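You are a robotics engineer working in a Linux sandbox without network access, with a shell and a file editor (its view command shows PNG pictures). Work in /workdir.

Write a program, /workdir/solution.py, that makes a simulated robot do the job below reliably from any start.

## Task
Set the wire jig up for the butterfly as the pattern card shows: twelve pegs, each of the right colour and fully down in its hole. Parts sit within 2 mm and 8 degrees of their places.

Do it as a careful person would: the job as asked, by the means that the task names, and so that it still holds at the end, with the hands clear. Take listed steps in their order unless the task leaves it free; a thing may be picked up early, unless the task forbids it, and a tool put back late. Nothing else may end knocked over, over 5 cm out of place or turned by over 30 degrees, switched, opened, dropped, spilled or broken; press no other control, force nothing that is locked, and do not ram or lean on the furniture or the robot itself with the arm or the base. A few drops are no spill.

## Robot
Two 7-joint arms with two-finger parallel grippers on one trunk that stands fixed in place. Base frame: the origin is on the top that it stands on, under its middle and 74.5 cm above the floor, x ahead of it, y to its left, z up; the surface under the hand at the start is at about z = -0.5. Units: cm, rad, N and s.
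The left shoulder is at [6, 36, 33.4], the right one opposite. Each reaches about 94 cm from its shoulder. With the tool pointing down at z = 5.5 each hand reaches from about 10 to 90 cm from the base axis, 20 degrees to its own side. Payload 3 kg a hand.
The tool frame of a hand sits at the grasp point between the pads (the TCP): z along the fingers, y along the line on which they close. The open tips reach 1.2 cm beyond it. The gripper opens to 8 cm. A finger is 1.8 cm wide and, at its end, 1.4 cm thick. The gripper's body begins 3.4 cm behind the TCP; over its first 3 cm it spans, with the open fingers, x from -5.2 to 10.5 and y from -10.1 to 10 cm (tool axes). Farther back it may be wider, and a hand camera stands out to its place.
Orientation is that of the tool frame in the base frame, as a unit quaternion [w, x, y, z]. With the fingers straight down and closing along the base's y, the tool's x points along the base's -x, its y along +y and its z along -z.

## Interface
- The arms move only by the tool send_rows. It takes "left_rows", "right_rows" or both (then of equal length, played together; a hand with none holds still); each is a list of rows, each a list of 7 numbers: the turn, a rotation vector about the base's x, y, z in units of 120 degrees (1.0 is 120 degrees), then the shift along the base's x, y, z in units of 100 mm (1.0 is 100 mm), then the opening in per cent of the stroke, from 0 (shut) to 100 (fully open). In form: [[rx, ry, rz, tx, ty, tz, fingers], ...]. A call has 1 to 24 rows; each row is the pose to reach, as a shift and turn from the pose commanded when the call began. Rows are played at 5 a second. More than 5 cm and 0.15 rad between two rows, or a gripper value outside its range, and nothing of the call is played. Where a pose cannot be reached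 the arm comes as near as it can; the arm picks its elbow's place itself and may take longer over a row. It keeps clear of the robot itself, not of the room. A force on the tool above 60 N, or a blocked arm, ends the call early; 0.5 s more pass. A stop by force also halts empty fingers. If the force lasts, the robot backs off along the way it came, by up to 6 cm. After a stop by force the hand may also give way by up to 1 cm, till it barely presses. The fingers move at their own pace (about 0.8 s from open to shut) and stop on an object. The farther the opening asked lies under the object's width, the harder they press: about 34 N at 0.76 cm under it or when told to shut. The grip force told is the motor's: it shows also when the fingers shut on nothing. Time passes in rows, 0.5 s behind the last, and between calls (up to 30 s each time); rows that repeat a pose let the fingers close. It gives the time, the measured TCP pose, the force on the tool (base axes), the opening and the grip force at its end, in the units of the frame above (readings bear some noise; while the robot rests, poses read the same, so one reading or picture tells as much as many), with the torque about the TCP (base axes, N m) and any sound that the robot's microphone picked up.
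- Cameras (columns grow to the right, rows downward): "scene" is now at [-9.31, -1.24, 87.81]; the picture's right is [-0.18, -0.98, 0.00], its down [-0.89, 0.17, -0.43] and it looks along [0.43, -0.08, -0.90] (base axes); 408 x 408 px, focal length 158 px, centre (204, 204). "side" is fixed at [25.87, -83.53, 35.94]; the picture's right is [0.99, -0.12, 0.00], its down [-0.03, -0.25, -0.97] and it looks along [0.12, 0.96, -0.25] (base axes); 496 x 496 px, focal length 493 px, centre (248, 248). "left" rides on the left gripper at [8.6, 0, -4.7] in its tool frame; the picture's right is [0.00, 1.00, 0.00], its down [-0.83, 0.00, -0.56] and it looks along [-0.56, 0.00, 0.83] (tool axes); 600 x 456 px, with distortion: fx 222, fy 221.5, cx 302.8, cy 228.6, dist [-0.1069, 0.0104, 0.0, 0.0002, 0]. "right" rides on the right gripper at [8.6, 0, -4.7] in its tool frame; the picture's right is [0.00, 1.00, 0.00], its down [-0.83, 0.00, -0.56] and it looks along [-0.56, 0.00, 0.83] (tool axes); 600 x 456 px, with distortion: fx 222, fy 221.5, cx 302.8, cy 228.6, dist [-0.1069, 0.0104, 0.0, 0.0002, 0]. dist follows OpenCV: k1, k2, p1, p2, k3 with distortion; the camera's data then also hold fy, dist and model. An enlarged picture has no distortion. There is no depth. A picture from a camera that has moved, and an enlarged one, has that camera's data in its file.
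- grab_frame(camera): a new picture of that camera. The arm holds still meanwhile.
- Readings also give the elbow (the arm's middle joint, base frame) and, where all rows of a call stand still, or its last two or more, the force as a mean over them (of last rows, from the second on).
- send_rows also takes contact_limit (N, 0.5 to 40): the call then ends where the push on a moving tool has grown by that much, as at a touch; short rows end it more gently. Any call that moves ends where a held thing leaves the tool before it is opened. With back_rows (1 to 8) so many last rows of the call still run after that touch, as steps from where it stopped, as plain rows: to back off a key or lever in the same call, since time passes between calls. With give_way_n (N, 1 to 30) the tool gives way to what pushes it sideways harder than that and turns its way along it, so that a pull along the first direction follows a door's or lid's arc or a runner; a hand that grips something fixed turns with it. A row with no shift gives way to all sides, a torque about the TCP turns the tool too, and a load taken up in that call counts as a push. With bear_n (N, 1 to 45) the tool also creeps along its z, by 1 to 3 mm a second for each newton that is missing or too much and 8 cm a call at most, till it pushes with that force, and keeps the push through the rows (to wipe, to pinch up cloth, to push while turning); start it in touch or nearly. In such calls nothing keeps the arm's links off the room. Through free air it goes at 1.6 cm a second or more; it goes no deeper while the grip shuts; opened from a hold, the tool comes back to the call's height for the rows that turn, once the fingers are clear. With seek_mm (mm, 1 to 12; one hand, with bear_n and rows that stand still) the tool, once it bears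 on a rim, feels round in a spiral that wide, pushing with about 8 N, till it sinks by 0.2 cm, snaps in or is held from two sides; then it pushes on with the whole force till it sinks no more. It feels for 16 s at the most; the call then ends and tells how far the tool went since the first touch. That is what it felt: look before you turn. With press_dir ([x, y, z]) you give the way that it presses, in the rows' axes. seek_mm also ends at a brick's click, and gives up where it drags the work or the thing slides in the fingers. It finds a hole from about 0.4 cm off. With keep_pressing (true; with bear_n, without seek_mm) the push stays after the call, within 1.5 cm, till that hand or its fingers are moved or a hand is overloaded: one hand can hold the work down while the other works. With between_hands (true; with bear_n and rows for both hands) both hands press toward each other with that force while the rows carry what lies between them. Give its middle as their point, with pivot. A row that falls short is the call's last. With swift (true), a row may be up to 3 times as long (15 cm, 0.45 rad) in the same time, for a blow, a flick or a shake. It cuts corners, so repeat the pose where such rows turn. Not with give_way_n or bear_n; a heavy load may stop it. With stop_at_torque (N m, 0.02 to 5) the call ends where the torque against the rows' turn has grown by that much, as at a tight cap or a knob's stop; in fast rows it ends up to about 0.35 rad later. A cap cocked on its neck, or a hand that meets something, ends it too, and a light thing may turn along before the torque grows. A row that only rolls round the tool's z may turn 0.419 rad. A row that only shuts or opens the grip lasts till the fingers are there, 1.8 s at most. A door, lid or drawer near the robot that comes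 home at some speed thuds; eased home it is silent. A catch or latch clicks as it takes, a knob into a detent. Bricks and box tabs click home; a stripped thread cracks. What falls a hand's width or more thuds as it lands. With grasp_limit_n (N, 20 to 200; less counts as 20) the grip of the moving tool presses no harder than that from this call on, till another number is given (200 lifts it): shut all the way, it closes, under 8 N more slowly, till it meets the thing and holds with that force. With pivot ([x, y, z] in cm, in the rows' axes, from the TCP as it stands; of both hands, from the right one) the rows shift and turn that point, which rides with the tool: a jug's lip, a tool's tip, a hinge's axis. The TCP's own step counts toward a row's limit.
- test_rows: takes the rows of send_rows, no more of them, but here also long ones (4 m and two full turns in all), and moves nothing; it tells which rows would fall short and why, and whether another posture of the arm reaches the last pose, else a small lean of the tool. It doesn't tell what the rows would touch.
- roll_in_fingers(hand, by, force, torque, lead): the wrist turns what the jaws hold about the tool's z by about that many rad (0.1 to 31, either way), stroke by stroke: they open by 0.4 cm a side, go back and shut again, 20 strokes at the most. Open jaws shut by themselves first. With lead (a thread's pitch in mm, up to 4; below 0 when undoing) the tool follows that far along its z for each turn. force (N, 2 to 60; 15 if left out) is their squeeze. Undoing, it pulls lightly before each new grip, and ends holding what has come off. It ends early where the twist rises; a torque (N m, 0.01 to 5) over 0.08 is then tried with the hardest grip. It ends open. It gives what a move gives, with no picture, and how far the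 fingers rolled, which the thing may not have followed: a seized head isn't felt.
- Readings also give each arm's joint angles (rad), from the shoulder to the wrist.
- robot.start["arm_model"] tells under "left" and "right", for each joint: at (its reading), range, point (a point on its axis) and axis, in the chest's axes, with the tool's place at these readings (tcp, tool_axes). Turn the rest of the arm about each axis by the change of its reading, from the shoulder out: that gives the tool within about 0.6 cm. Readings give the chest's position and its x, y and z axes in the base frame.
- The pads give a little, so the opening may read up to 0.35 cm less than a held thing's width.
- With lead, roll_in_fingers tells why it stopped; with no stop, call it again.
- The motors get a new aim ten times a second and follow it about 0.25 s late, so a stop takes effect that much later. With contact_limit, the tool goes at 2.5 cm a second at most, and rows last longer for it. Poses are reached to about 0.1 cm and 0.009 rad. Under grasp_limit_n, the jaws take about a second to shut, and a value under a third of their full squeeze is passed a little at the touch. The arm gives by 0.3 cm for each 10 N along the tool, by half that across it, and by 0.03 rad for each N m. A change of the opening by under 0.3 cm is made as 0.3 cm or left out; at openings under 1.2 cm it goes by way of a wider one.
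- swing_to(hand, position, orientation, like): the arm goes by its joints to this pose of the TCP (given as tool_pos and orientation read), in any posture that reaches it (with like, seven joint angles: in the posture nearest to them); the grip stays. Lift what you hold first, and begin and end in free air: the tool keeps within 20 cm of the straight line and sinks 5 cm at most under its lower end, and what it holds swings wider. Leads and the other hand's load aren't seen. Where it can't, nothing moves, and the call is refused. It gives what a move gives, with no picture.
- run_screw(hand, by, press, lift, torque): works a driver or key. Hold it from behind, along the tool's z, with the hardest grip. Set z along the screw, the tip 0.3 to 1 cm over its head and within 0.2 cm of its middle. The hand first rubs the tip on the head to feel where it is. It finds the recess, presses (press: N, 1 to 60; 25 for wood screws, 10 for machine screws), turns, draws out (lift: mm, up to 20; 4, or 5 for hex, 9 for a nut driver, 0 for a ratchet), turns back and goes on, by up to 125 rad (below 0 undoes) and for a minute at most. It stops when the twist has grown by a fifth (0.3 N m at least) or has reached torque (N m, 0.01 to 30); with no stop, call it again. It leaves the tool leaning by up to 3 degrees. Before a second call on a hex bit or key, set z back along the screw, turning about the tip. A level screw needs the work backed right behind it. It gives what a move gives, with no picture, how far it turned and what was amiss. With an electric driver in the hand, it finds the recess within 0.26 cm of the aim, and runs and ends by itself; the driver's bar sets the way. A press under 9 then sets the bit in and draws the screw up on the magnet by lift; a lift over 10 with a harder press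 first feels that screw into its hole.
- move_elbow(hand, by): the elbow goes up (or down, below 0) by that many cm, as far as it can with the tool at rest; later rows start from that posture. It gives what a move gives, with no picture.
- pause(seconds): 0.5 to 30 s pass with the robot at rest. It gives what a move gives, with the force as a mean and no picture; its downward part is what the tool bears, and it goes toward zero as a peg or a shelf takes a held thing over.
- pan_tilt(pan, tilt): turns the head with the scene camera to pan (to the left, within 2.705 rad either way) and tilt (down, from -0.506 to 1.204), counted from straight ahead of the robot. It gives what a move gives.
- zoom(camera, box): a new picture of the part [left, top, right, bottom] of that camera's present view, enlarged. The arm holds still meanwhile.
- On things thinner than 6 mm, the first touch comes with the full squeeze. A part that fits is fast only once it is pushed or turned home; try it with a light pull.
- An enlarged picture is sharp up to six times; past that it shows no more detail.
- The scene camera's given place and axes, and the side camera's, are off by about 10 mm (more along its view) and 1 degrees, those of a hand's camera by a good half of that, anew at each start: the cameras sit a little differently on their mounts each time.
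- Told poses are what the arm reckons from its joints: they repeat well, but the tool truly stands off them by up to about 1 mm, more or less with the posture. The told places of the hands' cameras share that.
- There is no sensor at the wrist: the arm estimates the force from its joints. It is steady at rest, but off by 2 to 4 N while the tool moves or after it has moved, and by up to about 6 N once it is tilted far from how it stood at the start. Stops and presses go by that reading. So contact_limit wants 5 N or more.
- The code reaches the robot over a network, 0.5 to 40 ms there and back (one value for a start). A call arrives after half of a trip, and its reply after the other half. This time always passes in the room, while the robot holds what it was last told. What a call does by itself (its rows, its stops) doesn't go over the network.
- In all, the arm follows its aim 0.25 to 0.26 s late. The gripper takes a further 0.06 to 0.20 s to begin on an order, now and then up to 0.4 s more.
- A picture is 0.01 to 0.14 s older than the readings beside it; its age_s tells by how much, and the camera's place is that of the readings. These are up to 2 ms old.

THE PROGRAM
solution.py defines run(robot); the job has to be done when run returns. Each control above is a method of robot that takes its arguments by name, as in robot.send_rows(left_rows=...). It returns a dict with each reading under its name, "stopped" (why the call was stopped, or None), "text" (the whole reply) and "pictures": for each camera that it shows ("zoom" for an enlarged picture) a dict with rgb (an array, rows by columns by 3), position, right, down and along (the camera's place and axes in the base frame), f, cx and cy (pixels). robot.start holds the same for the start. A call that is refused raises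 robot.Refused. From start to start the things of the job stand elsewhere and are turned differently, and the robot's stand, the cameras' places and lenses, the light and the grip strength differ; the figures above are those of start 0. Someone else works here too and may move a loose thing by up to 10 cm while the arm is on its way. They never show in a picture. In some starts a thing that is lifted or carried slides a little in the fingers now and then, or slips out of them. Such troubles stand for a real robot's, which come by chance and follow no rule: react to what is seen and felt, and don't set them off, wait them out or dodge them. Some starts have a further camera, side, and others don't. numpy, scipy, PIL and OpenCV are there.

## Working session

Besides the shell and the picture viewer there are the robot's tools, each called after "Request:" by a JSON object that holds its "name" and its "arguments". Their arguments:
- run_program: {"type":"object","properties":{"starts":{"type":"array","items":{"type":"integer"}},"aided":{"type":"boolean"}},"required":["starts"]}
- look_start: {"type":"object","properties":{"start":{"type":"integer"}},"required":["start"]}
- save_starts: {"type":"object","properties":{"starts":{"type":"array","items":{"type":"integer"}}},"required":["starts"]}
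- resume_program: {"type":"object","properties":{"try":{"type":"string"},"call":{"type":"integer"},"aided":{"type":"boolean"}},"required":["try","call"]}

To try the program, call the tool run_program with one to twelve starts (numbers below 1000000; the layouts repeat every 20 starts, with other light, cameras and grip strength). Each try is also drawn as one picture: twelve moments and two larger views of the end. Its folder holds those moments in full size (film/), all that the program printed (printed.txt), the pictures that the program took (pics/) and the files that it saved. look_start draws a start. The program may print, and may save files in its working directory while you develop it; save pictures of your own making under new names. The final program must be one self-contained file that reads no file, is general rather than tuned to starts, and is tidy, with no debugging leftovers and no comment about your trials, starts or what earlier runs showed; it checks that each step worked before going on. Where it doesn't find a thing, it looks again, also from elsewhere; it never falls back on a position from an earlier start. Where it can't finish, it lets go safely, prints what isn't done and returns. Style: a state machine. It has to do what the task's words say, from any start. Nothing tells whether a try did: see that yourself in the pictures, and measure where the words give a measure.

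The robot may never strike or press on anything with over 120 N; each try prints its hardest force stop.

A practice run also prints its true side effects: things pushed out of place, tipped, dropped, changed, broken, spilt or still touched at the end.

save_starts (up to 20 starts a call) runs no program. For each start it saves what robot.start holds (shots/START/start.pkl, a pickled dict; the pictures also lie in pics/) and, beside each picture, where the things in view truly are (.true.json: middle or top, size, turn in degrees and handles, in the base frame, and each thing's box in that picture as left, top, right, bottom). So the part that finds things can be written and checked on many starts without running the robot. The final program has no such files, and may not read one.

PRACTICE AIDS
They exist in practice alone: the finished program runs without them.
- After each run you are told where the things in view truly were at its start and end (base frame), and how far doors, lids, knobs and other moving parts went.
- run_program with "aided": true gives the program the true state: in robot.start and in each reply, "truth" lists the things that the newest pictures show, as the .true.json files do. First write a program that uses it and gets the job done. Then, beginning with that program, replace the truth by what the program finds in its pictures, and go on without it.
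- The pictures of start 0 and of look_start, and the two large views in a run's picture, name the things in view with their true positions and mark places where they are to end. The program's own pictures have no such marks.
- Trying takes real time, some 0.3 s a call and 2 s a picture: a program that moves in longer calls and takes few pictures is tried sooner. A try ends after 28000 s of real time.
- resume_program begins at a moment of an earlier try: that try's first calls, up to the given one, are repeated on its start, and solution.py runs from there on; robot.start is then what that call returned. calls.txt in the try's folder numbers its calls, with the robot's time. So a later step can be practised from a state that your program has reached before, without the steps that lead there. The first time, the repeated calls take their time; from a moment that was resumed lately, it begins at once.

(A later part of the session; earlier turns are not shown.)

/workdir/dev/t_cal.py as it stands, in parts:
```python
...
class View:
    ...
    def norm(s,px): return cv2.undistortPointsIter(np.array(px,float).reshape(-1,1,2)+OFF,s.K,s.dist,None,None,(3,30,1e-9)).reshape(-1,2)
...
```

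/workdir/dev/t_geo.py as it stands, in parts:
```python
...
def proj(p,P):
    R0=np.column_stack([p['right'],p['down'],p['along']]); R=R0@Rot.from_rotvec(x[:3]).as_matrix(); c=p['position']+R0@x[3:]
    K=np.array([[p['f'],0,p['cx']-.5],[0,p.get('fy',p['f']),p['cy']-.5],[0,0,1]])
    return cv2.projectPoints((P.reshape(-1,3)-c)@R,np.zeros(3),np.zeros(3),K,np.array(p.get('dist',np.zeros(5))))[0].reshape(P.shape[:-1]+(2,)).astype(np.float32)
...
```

View /workdir/v/a.png

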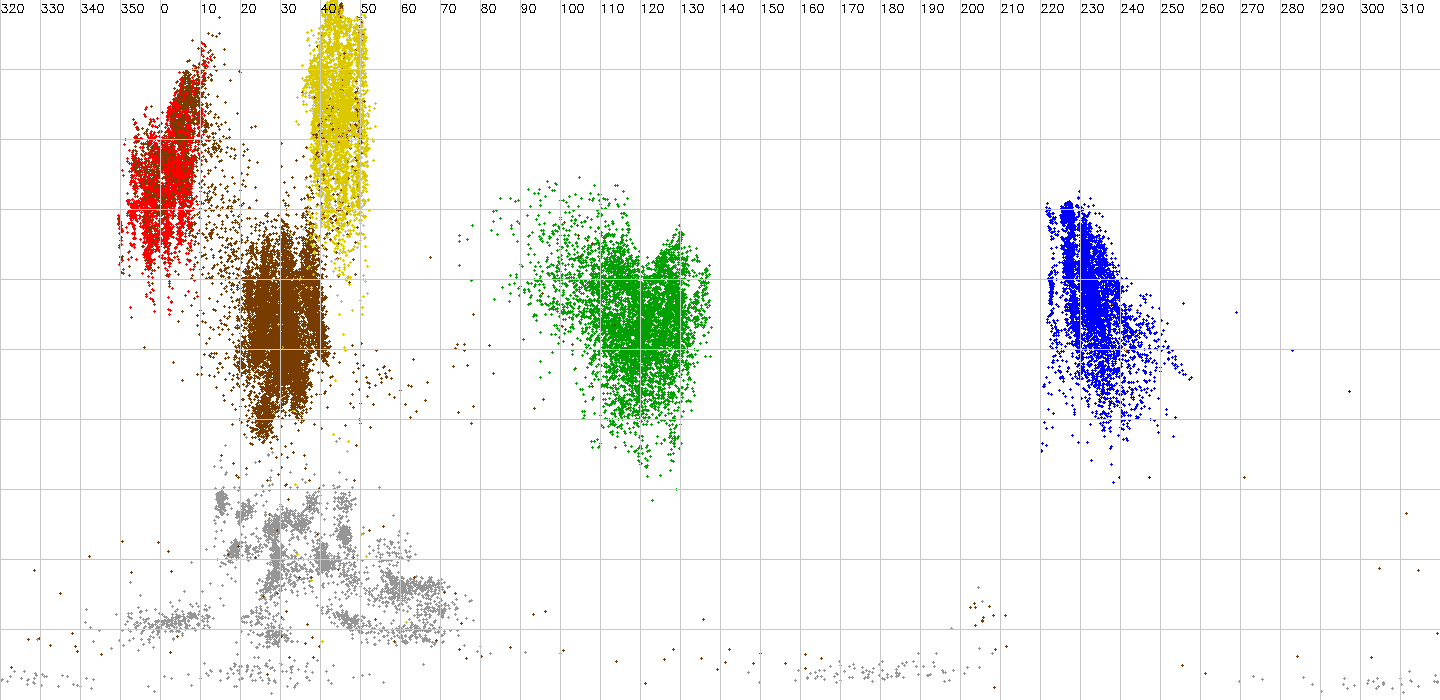

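```bash
cd /workdir; mkdir -p src; cat > src/a_head.py <<'E'
"""Sets the wire jig up with coloured pegs as the pattern card shows.

The hand cameras are calibrated on the jig's own holes, the pattern is read from the card, and
the pegs are then set one by one. A peg that lies on its side or stands on its head is passed
to the other hand, which takes it along its axis. The steps are the states of the class Job.
Lengths are in cm, angles in rad, places in the base frame.
"""
import itertools
from collections import Counter, namedtuple
from functools import cached_property

import cv2
import numpy as np
from scipy import ndimage
from scipy.optimize import least_squares
from scipy.spatial import cKDTree
from scipy.spatial.transform import Rotation

# The make of the parts.
COLUMNS, ROWS = "ABCDEFGHI", "1234567"
PEG_COUNT = 12
PITCH = 2.0
COUNTERSINK = 0.1
JIG_SIZE = (21.0, 17.0, 1.8)
BLOCK_SIZE = (8.4, 13.2, 1.6)
BOARD_SIZE = (56.0, 22.0, 0.8)
CARD_PITCH = 3.1
CARD_SPAN = (-17.0, 25.0)
CARD_HEIGHT = 26.6
RADIUS = {"blue": 1.25, "red": 1.0, "green": 0.8, "yellow": 0.6}
HEAD, BEVEL, STEM, STEM_RADIUS = 2.2, 0.1, 1.1, 0.23

# Lowest and highest hue (degrees) and least saturation, with the jig's top as white.
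TINTS = {"blue": (215, 275, 0.45), "red": (-30, 10, 0.42), "green": (85, 170, 0.3),
         "yellow": (37, 70, 0.55), "wood": (12, 37, 0.28)}

NODES = np.array([(i, j) for j in range(-3, 4) for i in range(-4, 5)])
UP = np.array([0.0, 0.0, 1.0])


class Setback(Exception):
    """A step did not work out."""


# ---------------------------------------------------------------------------- geometry

def length(v):
    return np.linalg.norm(v, axis=-1)


def unit(v):
    return v / np.linalg.norm(v, axis=-1, keepdims=True)


def turn(rotation_vector):
    return Rotation.from_rotvec(rotation_vector).as_matrix()


def wrap(angle):
    return (angle + np.pi) % (2 * np.pi) - np.pi


def heading(v):
    return np.arctan2(v[1], v[0])


def across(v):
    """Two unit vectors at right angles to v and to each other."""
    a = unit(np.cross(v, np.eye(3)[np.argmin(np.abs(v))]))
    return a, np.cross(unit(v), a)


def hole_name(node):
    return COLUMNS[node[0] + 4] + ROWS[node[1] + 3]


class Slab:
    """A level box, given by the middle of its top."""

    def __init__(self, top, yaw, size):
        self.top, self.yaw, self.size = np.array(top, float), yaw, size
        self.axes = turn(yaw * UP)

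    def local(self, points):
        return (points - self.top) @ self.axes

    def outside(self, points):
        """How far the points lie outside the outline, seen from above."""
        over = np.abs(self.local(points)[..., :2]) - np.array(self.size[:2]) / 2
        return length(np.maximum(over, 0)) + np.minimum(over.max(-1), 0)

    def distance(self, points):
        return np.maximum(self.outside(points), points[..., 2] - self.top[2])


class Jig(Slab):
    """The jig: its x runs from column A to I, its y from row 1 to 7."""

    def __init__(self, top, yaw):
        super().__init__(top, yaw, JIG_SIZE)
        self.board_z = self.top[2] - JIG_SIZE[2]
        self.table_z = self.board_z - BOARD_SIZE[2]

    def hole(self, nodes, depth=0.0):
        return self.top + PITCH * np.asarray(nodes) @ self.axes[:, :2].T - depth * UP


class Post:
    """An upright cylinder, given by the middle of its top."""

    def __init__(self, top, radius):
        self.top, self.radius = np.array(top, float), radius

    def distance(self, points):
        off = points - self.top
        return np.maximum(length(off[..., :2]) - self.radius, off[..., 2])


class Card:
    """The leaning card with its stand: x to the right, y up its face, z out of it."""

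    def __init__(self, middle, axes, table_z, pattern):
        self.middle, self.axes, self.pattern = middle, axes, pattern
        self.top_z = table_z + CARD_HEIGHT

    def distance(self, points):
        x, _, z = np.moveaxis((points - self.middle) @ self.axes, -1, 0)
        return np.max([z, CARD_SPAN[0] - x, x - CARD_SPAN[1], points[..., 2] - self.top_z], 0)


class Peg:
    """A peg: the middle of its head, and its axis, which points toward the stem."""

    def __init__(self, colour, middle, axis=-UP):
        self.colour, self.radius = colour, RADIUS[colour]
        self.middle, self.axis = np.array(middle, float), unit(np.array(axis, float))
        self.crown = self.middle - self.axis * HEAD / 2
        self.shoulder = self.middle + self.axis * HEAD / 2
        self.tip = self.shoulder + self.axis * STEM
        self.tilt = np.arccos(np.clip(-self.axis[2], -1, 1))

    def moved(self, place, axes):
        return Peg(self.colour, place + axes @ self.middle, axes @ self.axis)

    def relative_to(self, place, axes):
        return Peg(self.colour, (self.middle - place) @ axes, self.axis @ axes)

    def reversed(self):
        return Peg(self.colour, self.middle, -self.axis)

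    def extent(self, directions):
        """How far the head reaches from its middle in each direction."""
        along = directions @ self.axis
        side = np.sqrt(np.maximum(1 - along ** 2, 0))
        return np.max([HEAD / 2 * along + self.radius * side,
                       (BEVEL - HEAD / 2) * along + self.radius * side,
                       -HEAD / 2 * along + (self.radius - BEVEL) * side], 0)

    def lowest(self):
        return min(self.middle[2] - self.extent(-UP), self.tip[2])

    def distance(self, points):
        off = points - self.middle
        along = off @ self.axis
        side = length(off - along[..., None] * self.axis)
        head = np.maximum(side - self.radius, np.abs(along) - HEAD / 2)
        stem = np.maximum(side - STEM_RADIUS, np.abs(along - STEM) - HEAD / 2)
        return np.minimum(head, stem)


E
cat > src/b_vision.py <<'E'
# ---------------------------------------------------------------------------- pictures

class View:
    """A picture and its camera. The mount (turn, shift) corrects the camera's told place."""

    def __init__(self, picture, mount, white):
        self.picture, self.white = picture, white
        self.size = np.array(picture["rgb"].shape[1::-1])
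        self.lens = np.array([[picture["f"], 0, picture["cx"] - 0.5],
                              [0, picture.get("fy", picture["f"]), picture["cy"] - 0.5],
                              [0, 0, 1]])
        self.distortion = np.array(picture.get("dist", np.zeros(5)), float)
        told = np.column_stack([picture["right"], picture["down"], picture["along"]])
        self.told_axes = Rotation.from_matrix(told).as_matrix()
        self.remount(mount)

    def remount(self, mount):
        self.axes = self.told_axes @ turn(mount[:3])
        self.place = self.picture["position"] + self.told_axes @ mount[3:]

    def project(self, points):
        local = (np.reshape(points, (-1, 3)) - self.place) @ self.axes
        x, y = (local[:, :2] / np.maximum(local[:, 2:], 0.1)).T
        k1, k2, p1, p2, k3 = self.distortion
        rr = x * x + y * y
        gain = 1 + rr * (k1 + rr * (k2 + rr * k3))
        bent = np.column_stack([x * gain + 2 * p1 * x * y + p2 * (rr + 2 * x * x),
                                y * gain + 2 * p2 * x * y + p1 * (rr + 2 * y * y)])
        pixels = bent * np.diag(self.lens)[:2] + self.lens[:2, 2]
        return np.clip(pixels, -1e4, 1e4).reshape(np.shape(points)[:-1] + (2,))

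    def straighten(self, pixels):
        """Pixels as points (x, y, 1) in the camera's axes."""
        if not len(pixels):
            return np.zeros((0, 3))
        flat = cv2.undistortPointsIter(np.array(pixels, float).reshape(-1, 1, 2), self.lens,
                                       self.distortion, None, None, (3, 30, 1e-9))
        return np.column_stack([flat.reshape(-1, 2), np.ones(len(flat))])

    def rays(self, pixels):
        return unit(self.straighten(pixels) @ self.axes.T)

    def on_level(self, pixels, z):
        rays = self.rays(pixels)
        return self.place + rays * (z - self.place[2]) / np.minimum(rays[:, 2:], -0.01)

    def shows(self, points, border=4):
        pixels = self.project(points)
        return ((pixels > border) & (pixels < self.size - 1 - border)).all(-1)

    def sample(self, image, points):
        """The image's values at a two-dimensional array of points."""
        return cv2.remap(image, self.project(points).astype(np.float32), None, cv2.INTER_LINEAR)

    @cached_property
    def smooth(self):
        return cv2.GaussianBlur(self.picture["rgb"].astype(np.float32), (0, 0), 0.7)

    @cached_property
    def darkness(self):
        """How much darker each pixel is than what surrounds it, from 0 to 1."""
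        grey = self.smooth.mean(2)
        return 1 - grey / (cv2.medianBlur(grey.astype(np.uint8), 31) + np.float32(1))

    @cached_property
    def spots(self):
        """The middles of the small dark marks."""
        weight = np.clip(self.darkness - 0.3, 0, 0.35)
        labels, count = ndimage.label(weight > 0)
        area = np.bincount(labels.ravel())
        small = [k for k in range(1, count + 1) if area[k] < 350]
        return np.reshape(ndimage.center_of_mass(weight, labels, small), (-1, 2))[:, ::-1]

    @cached_property
    def masks(self):
        """For each tint, the pixels that have it."""
        balanced = (self.smooth / self.white).astype(np.float32)
        hue, saturation, value = cv2.split(cv2.cvtColor(balanced, cv2.COLOR_RGB2HSV))
        masks = {}
        for name, (low, high, least) in TINTS.items():
            mask = ((hue - low) % 360 < high - low) & (saturation > least)
            mask &= saturation * value > (25 if name == "blue" else 14)
            masks[name] = cv2.morphologyEx(mask.astype(np.uint8), cv2.MORPH_OPEN, np.ones((3, 3)))
        return masks


# ---------------------------------------------------------------------------- jig and card

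def warp(points, homography):
    return cv2.perspectiveTransform(np.array(points, float).reshape(-1, 1, 2), homography)[:, 0]


def grow_lattice(points, seed, neighbours):
    """The homography from whole numbers to the lattice of points round the seed, or None."""
    first, *others = neighbours - seed
    normal = unit(np.array([-first[1], first[0]]))
    second = next((step for step in others if abs(unit(step) @ normal) > 0.75), None)
    if second is None:
        return None
    second = second * np.sign(second @ normal)
    homography = np.vstack([np.column_stack([first, second, seed]), [0, 0, 1]])
    for reach, slack, least in ((1, 0.2, 7), (2, 0.15, 12), (4, 0.12, 20), (9, 0.1, 25)):
        cells = warp(points, np.linalg.pinv(homography))
        nodes = np.round(cells)
        fits = (np.abs(nodes).max(1) <= reach) & (length(cells - nodes) < slack)
        if len(np.unique(nodes[fits], axis=0)) < least:
            return None
        homography, _ = cv2.findHomography(nodes[fits], points[fits])
        if homography is None:
            return None
    return homography


def find_grids(points):
    """Yields each grid of nine by seven among the points: its nodes and their points' indices."""
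    if len(points) < 30:
        return
    tree, used = cKDTree(points), set()
    for k, seed in enumerate(points):
        if k in used:
            continue
        homography = grow_lattice(points, seed, points[tree.query(seed, 7)[1][1:]])
        if homography is None:
            continue
        cells = warp(points, np.linalg.pinv(homography))
        indices = np.flatnonzero((length(cells - np.round(cells)) < 0.09) & (length(cells) < 12))
        nodes = np.round(cells[indices]).astype(int)
        windows = [turned - middle for turned in (nodes, nodes[:, ::-1] * (1, -1))
                   for middle in itertools.product(range(-5, 6), range(-4, 5))]
        inside = (np.abs(windows) <= (4, 3)).all(-1)
        runner_up, best = np.argsort(inside.sum(1))[-2:]
        if inside[best].sum() >= max(32, inside[runner_up].sum() + 2):
            used.update(indices)
            yield windows[best][inside[best]], indices[inside[best]]


def fit_jig(view, nodes, pixels, guess):
    """The jig whose holes at these nodes are seen at these pixels."""
    def misfit(x):
        holes = Jig(x[:3], x[3]).hole(nodes, COUNTERSINK)
        return (view.project(holes) - pixels).ravel()

    x = least_squares(misfit, [*guess.top, guess.yaw], loss="soft_l1", f_scale=0.3).x
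    return Jig(x[:3], x[3]), np.median(np.abs(misfit(x)))


def lettering_match(view, jig):
    """How well the jig's margins show the letters and digits that they should."""
    labels = [(letter, PITCH * (i - 4), side * 7.45)
              for i, letter in enumerate(COLUMNS) for side in (-1, 1)]
    labels += [(digit, side * 9.45, PITCH * (j - 3))
               for j, digit in enumerate(ROWS) for side in (-1, 1)]
    steps = np.arange(-17, 18) * 0.05
    patch = np.stack(np.meshgrid(steps, -steps), -1)
    scores = []
    for text, x, y in labels:
        points = jig.hole((patch + (x, y)) / PITCH)
        (width, height), _ = cv2.getTextSize(text, cv2.FONT_HERSHEY_SIMPLEX, 0.8, 2)
        glyph = cv2.putText(np.zeros((27, 27), np.uint8), text,
                            (14 - width // 2, 12 + height // 2),
                            cv2.FONT_HERSHEY_SIMPLEX, 0.8, 255, 2)
        glyph = cv2.GaussianBlur(glyph.astype(np.float32), (0, 0), 1.5)
        seen = view.sample(view.darkness, points)
        scores.append(cv2.matchTemplate(seen, glyph, cv2.TM_CCOEFF_NORMED).max())
    return np.mean(scores)


Sighting = namedtuple("Sighting", "jig view nodes pixels")


def find_jig(view, level):
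    """Finds the whole jig, which lies near this height, and reads which way round it is."""
    pixels = view.spots[view.rays(view.spots)[:, 2] < -0.45]
    points = view.on_level(pixels, level)
    for nodes, indices in find_grids(points[:, :2]):
        design = np.column_stack([nodes, np.ones(len(nodes))])
        step, _, middle = np.linalg.lstsq(design, points[indices], rcond=None)[0]
        jig, misfit = fit_jig(view, nodes, pixels[indices], Jig(middle, heading(step)))
        if misfit > 0.6 or abs(jig.top[2] - level) > 5:
            continue
        other = Jig(jig.top, wrap(jig.yaw + np.pi))
        lead = lettering_match(view, jig) - lettering_match(view, other)
        if lead > 0.06:
            return Sighting(jig, view, nodes, pixels[indices])
        if lead < -0.06:
            return Sighting(other, view, -nodes, pixels[indices])
    return None


def follow_jig(view, jig, hidden):
    """The jig measured anew from the holes in sight, or None if it is not where it was."""
    nodes = np.stack(np.meshgrid(range(-10, 11), range(-9, 10)), -1)
    holes = jig.hole(nodes, COUNTERSINK)
    if not len(view.spots):
        return None
    gaps, indices = cKDTree(view.on_level(view.spots, holes[0, 0, 2])).query(holes)
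    in_sight = view.shows(holes, 8) & ~hidden(holes) & (unit(view.place - holes)[..., 2] > 0.5)
    found = in_sight & (gaps < 0.25)
    evidence = ndimage.convolve(2 * found - in_sight.astype(int), np.ones((7, 9), int))
    found &= (np.abs(nodes) <= (4, 3)).all(-1)
    if found.sum() < 12 or evidence[9, 10] < max(evidence[3:-3, 4:-4].max() - 1, 4):
        return None
    jig, misfit = fit_jig(view, nodes[found], view.spots[indices[found]], jig)
    return jig if misfit < 0.6 else None


def fit_mount(sightings):
    """The camera's mount that makes all these sightings show one jig; the jig; the misfit."""
    def misfit(x):
        jig, gaps = Jig(x[6:9], x[9]), []
        for _, view, nodes, pixels in sightings:
            view.remount(x[:6])
            gaps.append((view.project(jig.hole(nodes, COUNTERSINK)) - pixels).ravel())
        return gaps

    first = sightings[0].jig
    x = least_squares(lambda x: np.concatenate(misfit(x)), [0] * 6 + [*first.top, first.yaw],
                      loss="soft_l1", f_scale=0.3, x_scale="jac").x
    return x[:6], Jig(x[6:9], x[9]), max(np.median(np.abs(gaps)) for gaps in misfit(x))


def jig_white(sighting):
    """The colour of the jig's bare top in this picture, scaled to a mean of one."""
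    between = sighting.jig.hole(NODES[None] * 0.75 + 0.37)
    colour = np.median(sighting.view.sample(sighting.view.smooth, between)[0], 0)
    return colour / colour.mean()


def find_card(view, table_z):
    """Finds the card's grid of dots and reads the colour that is printed at each node."""
    points = view.straighten(view.spots)[:, :2]
    for nodes, indices in find_grids(points):
        nodes = nodes * (1, -1)
        sheet = np.column_stack([nodes * CARD_PITCH, np.zeros(len(nodes))])
        _, rotation, shift = cv2.solvePnP(sheet, points[indices], np.eye(3), None)
        axes, middle = view.axes @ turn(rotation.ravel()), view.place + view.axes @ shift.ravel()
        if axes[2, 1] < 0:
            axes, nodes = axes * (-1, -1, 1), -nodes
        if axes[2, 1] < 0.4:
            continue
        ring = 0.1 * np.array(list(itertools.product((-1, 0, 1), repeat=2)))
        discs = middle + CARD_PITCH * (NODES[:, None] + ring) @ axes[:, :2].T
        pattern = {}
        for colour in RADIUS:
            share = view.sample(view.masks[colour], discs).mean(1)
            pattern.update({tuple(node.tolist()): colour for node in NODES[share > 0.5]})
        return Card(middle, axes, table_z, pattern)
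    return None


E
cat > dev/t_v.py <<'E'
import pickle,sys,time
exec(open('src/a_head.py').read()+open('src/b_vision.py').read())
np.set_printoptions(suppress=True,precision=3,linewidth=200)
for run in sys.argv[1:]:
  L=pickle.load(open(run+'/log.pkl','rb'))
  for h in('left','right'):
    S=[]
    for tag,rep,cmd in L:
        if tag in('cal '+h,'over '+h):
            t=time.time();v=View(rep['pictures'][h],np.zeros(6),np.ones(3)); s=find_jig(v,2.0)
            if s is None: print(tag,'none');continue
            if len(S)<3: print(tag,s.jig.top,np.degrees(s.jig.yaw).round(1),len(s.nodes),lettering_match(v,s.jig),lettering_match(v,Jig(s.jig.top,s.jig.yaw+np.pi)),jig_white(s),len(v.spots),round(time.time()-t,2))
            S.append(s)
    for sel in([1,3,6,7],[1,3,6,8],[1,3,6,9],range(len(S))):
        m,jig,e=fit_mount([S[i] for i in sel]); print(np.degrees(m[:3]),m[3:],jig.top,e)
    w=jig_white(S[1])
    for tag,rep,cmd in L:
        if tag in('card '+h,'over '+h):
            v=View(rep['pictures'][h],m,w); c=find_card(v,jig.table_z)
            if c: print(tag,v.place,c.middle,c.axes[:,2],np.degrees(heading(c.axes[:,0])),{hole_name(k):x[0] for k,x in c.pattern.items()})
            else: print(tag,'no card')
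    print([t for t in rep['truth'] if 'card' in t['name']])
E
python3 dev/t_v.py runs/005_start8 runs/005_start9
```

```text
over left [27.336 -1.677  0.607] -102.7 63 0.6923165 0.5842065 [1.066 1.04  0.894] 309 0.12
cal left [27.301 -1.636  0.614] -102.7 63 0.7642553 0.6111726 [1.064 1.042 0.894] 263 0.09
cal left [27.28  -1.648  0.625] -102.7 63 0.80107003 0.612571 [1.059 1.045 0.896] 252 0.09
[0.25  0.018 0.023] [ 0.391  0.756 -1.424] [27.02  -1.235  2.153] 0.14038700913056346
[ 0.258 -0.135  0.279] [ 0.431  0.701 -1.333] [27.02  -1.235  2.048] 0.134218436487771
[ 0.26   0.078 -0.094] [ 0.377  0.742 -1.4  ] [27.02  -1.236  2.124] 0.1409894358378665
[ 0.217 -0.129  0.326] [ 0.443  0.702 -1.387] [27.001 -1.211  2.097] 14.573304059795532
over left [21.159  0.353 38.292] [52.119  6.755 10.713] [-0.818  0.27   0.507] -108.23039902041803 {'G6': 'b', 'B2': 'r', 'F2': 'r', 'D3': 'g', 'H4': 'g', 'D5': 'g', 'H1': 'y', 'C7': 'y', 'E7': 'y'}
card left [16.488 -0.798 33.778] [53.041  9.731 10.954] [-0.823  0.269  0.501] -108.1571880543418 {'B6': 'b', 'H6': 'b', 'C2': 'r', 'G2': 'r', 'E3': 'g', 'A4': 'g', 'I4': 'g', 'E5': 'g', 'A1': 'y', 'I1': 'y', 'D7': 'y', 'F7': 'y'}
[{'name': 'pattern card', 'centre': [53.2, 4.2, 12.7], 'size': [42.0, 19.3, 26.5], 'yaw': -108.0, 'tilt': 0, 'foot_top_z': [-0.5, 26.0]}]
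over right [26.531 -1.489  2.533] -102.8 58 0.71005684 0.5940715 [1.065 1.065 0.871] 335 0.07
cal right [24.582 -1.031  2.434] -102.8 44 0.4153209 0.33587128 [1.07 1.06 0.87] 301 0.07
cal right [26.52  -1.451  2.544] -102.8 62 0.80697846 0.60925627 [1.067 1.066 0.867] 314 0.07
[ -4.765 -11.135  13.576] [ 4.173 -0.472  1.361] [26.47  -0.174  2.144] 4.013599618318729
[ -4.414   6.699 -10.742] [-0.468 -1.625  1.36 ] [26.033 -0.664  0.875] 5.33367621392739
[-3.347 -3.946  2.314] [ 2.396 -2.587  3.86 ] [26.232 -0.383 -1.447] 4.412874075992136
[0.005 0.07  0.301] [0.163 0.159 0.645] [27.018 -1.242  2.074] 46.128459548702146
over right [21.784  0.02  36.295] [52.166  6.804 10.727] [-0.821  0.267  0.506] -108.07331353755082 {'G6': 'b', 'B2': 'r', 'F2': 'r', 'D3': 'g', 'H4': 'g', 'D5': 'g', 'H1': 'y', 'C7': 'y', 'E7': 'y'}
card right [17.888 -1.128 32.364] [52.267  6.838 10.894] [-0.82   0.27   0.504] -108.22400986205629 {'A6': 'b', 'G6': 'b', 'B2': 'r', 'F2': 'r', 'D3': 'g', 'H4': 'g', 'D5': 'g', 'H1': 'y', 'C7': 'y', 'E7': 'y'}
[{'name': 'pattern card', 'centre': [53.2, 4.2, 12.7], 'size': [42.0, 19.3, 26.5], 'yaw': -108.0, 'tilt': 0, 'foot_top_z': [-0.5, 26.0]}]
over left [33.218 -7.182  3.362] -92.4 63 0.6865244 0.5975463 [1.097 1.013 0.89 ] 281 0.07
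cal left [33.321 -7.16   3.393] -92.4 62 0.778828 0.62903106 [1.102 1.013 0.885] 284 0.07
cal left [33.377 -7.188  3.411] -92.4 63 0.80653185 0.6262555 [1.109 1.012 0.879] 311 0.07
[-0.444 -0.049 -0.009] [ 0.68  -0.4    1.325] [33.912 -6.505  2.152] 0.1385011323257217
[-0.438  0.236 -0.47 ] [ 0.611 -0.41   1.333] [33.912 -6.504  2.137] 0.1407266371749074
[-0.455 -0.021  0.001] [ 0.67  -0.436  1.368] [33.912 -6.503  2.089] 0.13211234689001117
[-0.348  0.097 -0.269] [ 0.646 -0.385  1.34 ] [33.921 -6.504  2.131] 0.2693990530266319
over left [21.797  0.656 35.486] [55.479  9.027 10.957] [-0.864 -0.053  0.501] -86.51529019344687 {'H6': 'b', 'C2': 'r', 'G2': 'r', 'E3': 'g', 'A4': 'g', 'I4': 'g', 'E5': 'g', 'A1': 'y', 'I1': 'y', 'D7': 'y', 'F7': 'y'}
card left [25.074 -5.84  31.534] [54.035  9.209  8.272] [-0.884 -0.085  0.459] -85.2105520072491 {'B7': 'b', 'H7': 'b', 'C3': 'r', 'G3': 'r', 'E4': 'g', 'A5': 'g', 'I5': 'g', 'E6': 'g', 'A2': 'y', 'I2': 'y'}
[]
over right [33.792 -6.646  2.111] -91.8 63 0.69107926 0.58990496 [1.03 1.02 0.95] 300 0.08
cal right [33.753 -6.63   2.063] -91.8 63 0.79619086 0.61996365 [1.029 1.023 0.948] 312 0.08
cal right [33.76  -6.618  2.026] -91.8 63 0.8146008 0.6099709 [1.027 1.026 0.947] 285 0.08
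[0.236 0.089 0.363] [ 0.098  0.333 -0.084] [33.894 -6.46   2.261] 0.13048604939011454
[ 0.224 -0.011  0.487] [0.126 0.271 0.001] [33.894 -6.46   2.159] 0.13621927222978059
[0.214 0.006 0.502] [0.118 0.221 0.065] [33.895 -6.459  2.073] 0.12421772282472432
[0.097 0.04  0.386] [ 0.113  0.231 -0.029] [33.904 -6.457  2.168] 0.31330911350667634
over right [21.544 -0.057 36.893] [55.455  9.149 10.988] [-0.865 -0.053  0.5  ] -86.46388551786632 {'H6': 'b', 'C2': 'r', 'G2': 'r', 'E3': 'g', 'A4': 'g', 'I4': 'g', 'E5': 'g', 'A1': 'y', 'I1': 'y', 'D7': 'y', 'F7': 'y'}
card right [24.201 -6.687 32.754] [55.392  9.334 11.116] [-0.865 -0.053  0.498] -86.52054651379612 {'B6': 'b', 'H6': 'b', 'C2': 'r', 'G2': 'r', 'E3': 'g', 'A4': 'g', 'I4': 'g', 'E5': 'g', 'A1': 'y', 'I1': 'y', 'D7': 'y', 'F7': 'y'}
[]
```

```bash
cd /workdir; python3 - <<'E'
import re
s=open('src/a_head.py').read()
s=s.replace('CARD_PITCH = 3.1','CARD_PITCH = 3.0').replace('(-17.0, 25.0)','(-16.5, 25.5)')
s=s.replace('''UP = np.array''','''WIDE_NODES = np.stack(np.meshgrid(range(-10, 11), range(-10, 11)), -1)
UP = np.array''')
open('src/a_head.py','w').write(s)
s=open('src/b_vision.py').read()
a=s.index('def grow_lattice'); b=s.index('def fit_jig')
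s=s[:a]+'''def grow_lattice(points, seed, neighbours):
    """The lattice round the seed, as its nodes and the indices of their points, or None."""
    first, *others = neighbours - seed
    normal = unit(np.array([-first[1], first[0]]))
    second = next((step for step in others if abs(unit(step) @ normal) > 0.75), None)
    if second is None:
        return None
    second = second * np.sign(second @ normal)
    homography = np.vstack([np.column_stack([first, second, seed]), [0, 0, 1]])
    for reach, slack, least in ((1, 0.2, 7), (2, 0.15, 12), (4, 0.12, 20), (9, 0.1, 25),
                                (10, 0.09, 30), (10, 0.08, 30)):
        cells = warp(points, np.linalg.pinv(homography))
        nodes = np.round(cells)
        fits = (np.abs(nodes).max(1) <= reach) & (length(cells - nodes) < slack)
        if len(np.unique(nodes[fits], axis=0)) < least:
            return None
        homography, _ = cv2.findHomography(nodes[fits], points[fits],
                                           cv2.LMEDS if reach > 1 else 0)
        if homography is None:
            return None
    return nodes[fits].astype(int), np.flatnonzero(fits)


def find_lattices(points):
    """The lattices among the points, the fullest first."""
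    if len(points) < 30:
        return []
    tree, uses, lattices = cKDTree(points), Counter(), []
    for k, seed in enumerate(points):
        lattice = uses[k] < 4 and grow_lattice(points, seed, points[tree.query(seed, 7)[1][1:]])
        if lattice:
            uses.update(lattice[1])
            lattices.append(lattice)
    return sorted(lattices, key=lambda lattice: -len(lattice[0]))


def frame_grid(nodes, least):
    """The turn and the middle of the one nine by seven frame that holds most nodes, or None."""
    frames = list(itertools.product((np.eye(2, dtype=int), np.array([[0, -1], [1, 0]])),
                                    itertools.product(range(-6, 7), repeat=2)))
    counts = np.array([on_grid(nodes @ quarter - middle).sum() for quarter, middle in frames])
    runner_up, best = np.argsort(counts)[-2:]
    return frames[best] if counts[best] >= max(least, counts[runner_up] + 2) else None


'''+s[b:]
s=s.replace('''    for nodes, indices in find_grids(points[:, :2]):
''','''    for nodes, indices in find_lattices(points[:, :2]):
        frame = frame_grid(nodes, 32)
        if frame is None:
            continue
        nodes = nodes @ frame[0] - frame[1]
        nodes, indices = nodes[on_grid(nodes)], indices[on_grid(nodes)]
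''')
a=s.index('def find_card')
s=s[:a]+'''def read_marks(view, middle, axes):
    """What is printed at the nodes of a lattice on the card: a colour, or None for a dot."""
    nodes = WIDE_NODES.reshape(-1, 2)
    patch = np.array(list(itertools.product(np.linspace(-0.3, 0.3, 13), repeat=2)))
    points = middle + CARD_PITCH * (nodes[:, None] + patch) @ axes[:, :2].T
    darkness = view.sample(view.darkness, points)
    core = darkness[:, length(patch) < 0.08].max(1)
    rim = darkness[:, length(patch) > 0.22].max(1)
    marks = {tuple(node): None for node in nodes[(core > 0.3) & (rim < 0.6 * core)].tolist()}
    for colour in RADIUS:
        share = view.sample(view.masks[colour], points)[:, length(patch) < 0.16].mean(1)
        marks.update({tuple(node): colour for node in nodes[share > 0.6].tolist()})
    return marks


def find_card(view, table_z):
    """Finds the card's whole grid and reads the pattern from it."""
    points = view.straighten(view.spots)[:, :2]
    for nodes, indices in find_lattices(points):
        sheet = np.column_stack([nodes * (CARD_PITCH, -CARD_PITCH), np.zeros(len(nodes))])
        _, rotation, shift = cv2.solvePnP(sheet, points[indices], np.eye(3), None)
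        axes, middle = view.axes @ turn(rotation.ravel()), view.place + view.axes @ shift.ravel()
        marks = read_marks(view, middle, axes) if axes[2, 2] < 0.9 else {}
        frame = frame_grid(np.reshape(list(marks), (-1, 2)), len(NODES) - 3)
        if frame is None:
            continue
        quarter, offset = frame
        upward = 1 if (axes[:, :2] @ quarter)[2, 1] > 0 else -1
        quarter, offset = upward * quarter, upward * np.array(offset)
        axes[:, :2] = axes[:, :2] @ quarter
        pattern = {tuple((node @ quarter - offset).tolist()): colour
                   for node, colour in marks.items() if colour}
        pattern = {node: colour for node, colour in pattern.items() if on_grid(node)}
        if len(pattern) == PEG_COUNT:
            return Card(middle + CARD_PITCH * axes[:, :2] @ offset, axes, table_z, pattern)
    return None


'''
s=s.replace('''    nodes = np.stack(np.meshgrid(range(-10, 11), range(-9, 10)), -1)
    holes = jig.hole(nodes, COUNTERSINK)
''','''    holes = jig.hole(WIDE_NODES, COUNTERSINK)
''').replace("found &= (np.abs(nodes) <= (4, 3)).all(-1)","found &= on_grid(WIDE_NODES)").replace("evidence[9, 10]","evidence[10, 10]").replace("fit_jig(view, nodes[found]","fit_jig(view, WIDE_NODES[found]")
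open('src/b_vision.py','w').write(s)
s=open('src/a_head.py').read()
s=s.replace('''def hole_name''','''def on_grid(nodes):
    return (np.abs(nodes) <= (4, 3)).all(-1)


def hole_name''')
open('src/a_head.py','w').write(s)
E
python3 dev/t_v.py runs/005_start8 runs/005_start9 | cut -c1-220
```

```text
over left [27.336 -1.677  0.607] -102.7 63 0.6923165 0.5842065 [1.066 1.04  0.894] 309 0.14
cal left [27.301 -1.636  0.614] -102.7 63 0.7642553 0.6111726 [1.064 1.042 0.894] 263 0.11
cal left [27.28  -1.648  0.625] -102.7 63 0.80107003 0.612571 [1.059 1.045 0.896] 252 0.11
[0.25  0.018 0.023] [ 0.391  0.756 -1.424] [27.02  -1.235  2.153] 0.14038700913056346
[ 0.258 -0.135  0.279] [ 0.431  0.701 -1.333] [27.02  -1.235  2.048] 0.134218436487771
[ 0.26   0.078 -0.094] [ 0.377  0.742 -1.4  ] [27.02  -1.236  2.124] 0.1409894358378665
[ 0.206 -0.112  0.312] [ 0.425  0.714 -1.381] [27.016 -1.226  2.099] 0.19929040872865755
over left no card
card left [16.499 -0.816 33.785] [51.867  9.385 11.709] [-0.822  0.269  0.502] -108.16318205504972 {'B6': 'b', 'H6': 'b', 'C2': 'r', 'G2': 'r', 'E3': 'g', 'A4': 'g', 'I4': 'g', 'E5': 'g', 'A1': 'y', 'I1': 'y', 'D7': 'y',
[{'name': 'pattern card', 'centre': [53.2, 4.2, 12.7], 'size': [42.0, 19.3, 26.5], 'yaw': -108.0, 'tilt': 0, 'foot_top_z': [-0.5, 26.0]}]
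over right [26.531 -1.49   2.525] -102.8 63 0.7097615 0.5938629 [1.065 1.065 0.871] 335 0.14
cal right [26.516 -1.48   2.486] -102.8 63 0.77607393 0.6143781 [1.068 1.061 0.871] 301 0.11
cal right [26.52  -1.451  2.545] -102.8 63 0.8073388 0.609958 [1.067 1.066 0.867] 314 0.12
[-0.038  0.137  0.312] [0.101 0.173 0.62 ] [27.027 -1.288  2.107] 0.12422021773403458
[-0.078  0.38  -0.027] [0.038 0.128 0.666] [27.028 -1.289  2.054] 0.11711023028965428
[-0.091 -0.347  1.118] [0.216 0.109 0.692] [27.026 -1.287  2.027] 0.11503808223822887
[0.071 0.046 0.288] [0.136 0.187 0.648] [27.029 -1.281  2.075] 0.28719658798318903
over right no card
card right [17.904 -1.155 32.386] [51.856  9.306 11.706] [-0.822  0.273  0.5  ] -108.3243488754531 {'B6': 'b', 'H6': 'b', 'C2': 'r', 'G2': 'r', 'A4': 'g', 'E5': 'g', 'E3': 'g', 'I4': 'g', 'A1': 'y', 'D7': 'y', 'F7': 'y',
[{'name': 'pattern card', 'centre': [53.2, 4.2, 12.7], 'size': [42.0, 19.3, 26.5], 'yaw': -108.0, 'tilt': 0, 'foot_top_z': [-0.5, 26.0]}]
over left [33.218 -7.182  3.362] -92.4 63 0.6865244 0.5975463 [1.097 1.013 0.89 ] 281 0.13
cal left [33.322 -7.161  3.392] -92.4 63 0.7785548 0.6290972 [1.102 1.013 0.885] 284 0.11
cal left [33.377 -7.188  3.411] -92.4 63 0.80653185 0.6262555 [1.109 1.012 0.879] 311 0.11
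[-0.442 -0.047 -0.009] [ 0.679 -0.399  1.325] [33.912 -6.505  2.152] 0.1399253370517357
[-0.436  0.237 -0.47 ] [ 0.61  -0.41   1.333] [33.913 -6.504  2.137] 0.1402056386409356
[-0.452 -0.021  0.003] [ 0.67  -0.435  1.368] [33.912 -6.503  2.09 ] 0.13843746389204625
[-0.347  0.098 -0.27 ] [ 0.646 -0.384  1.341] [33.921 -6.504  2.131] 0.2698434365820077
over left no card
card left [25.074 -5.84  31.535] [54.382  8.72  11.757] [-0.866 -0.05   0.498] -86.66374214708254 {'H6': 'b', 'B6': 'b', 'G2': 'r', 'C2': 'r', 'I4': 'g', 'E3': 'g', 'E5': 'g', 'A4': 'g', 'I1': 'y', 'F7': 'y', 'D7': 'y', 
[]
over right [33.792 -6.646  2.111] -91.8 63 0.69107926 0.58990496 [1.03 1.02 0.95] 300 0.13
cal right [33.753 -6.63   2.063] -91.8 63 0.79619086 0.61996365 [1.029 1.023 0.948] 312 0.12
cal right [33.76  -6.618  2.026] -91.8 63 0.8146008 0.6099709 [1.027 1.026 0.947] 285 0.11
[0.236 0.089 0.363] [ 0.098  0.333 -0.084] [33.894 -6.46   2.261] 0.13048604939011454
[ 0.224 -0.011  0.487] [0.126 0.271 0.001] [33.894 -6.46   2.159] 0.13621927222978059
[0.214 0.006 0.502] [0.118 0.221 0.065] [33.895 -6.459  2.073] 0.12421772282472432
[0.097 0.041 0.387] [ 0.112  0.231 -0.029] [33.904 -6.457  2.168] 0.31270960380622626
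over right no card
card right [24.201 -6.687 32.754] [54.351  8.806 11.833] [-0.864 -0.049  0.501] -86.65611282734659 {'B6': 'b', 'H6': 'b', 'C2': 'r', 'G2': 'r', 'A4': 'g', 'E5': 'g', 'E3': 'g', 'I4': 'g', 'A1': 'y', 'D7': 'y', 'F7': 'y',
[]
```

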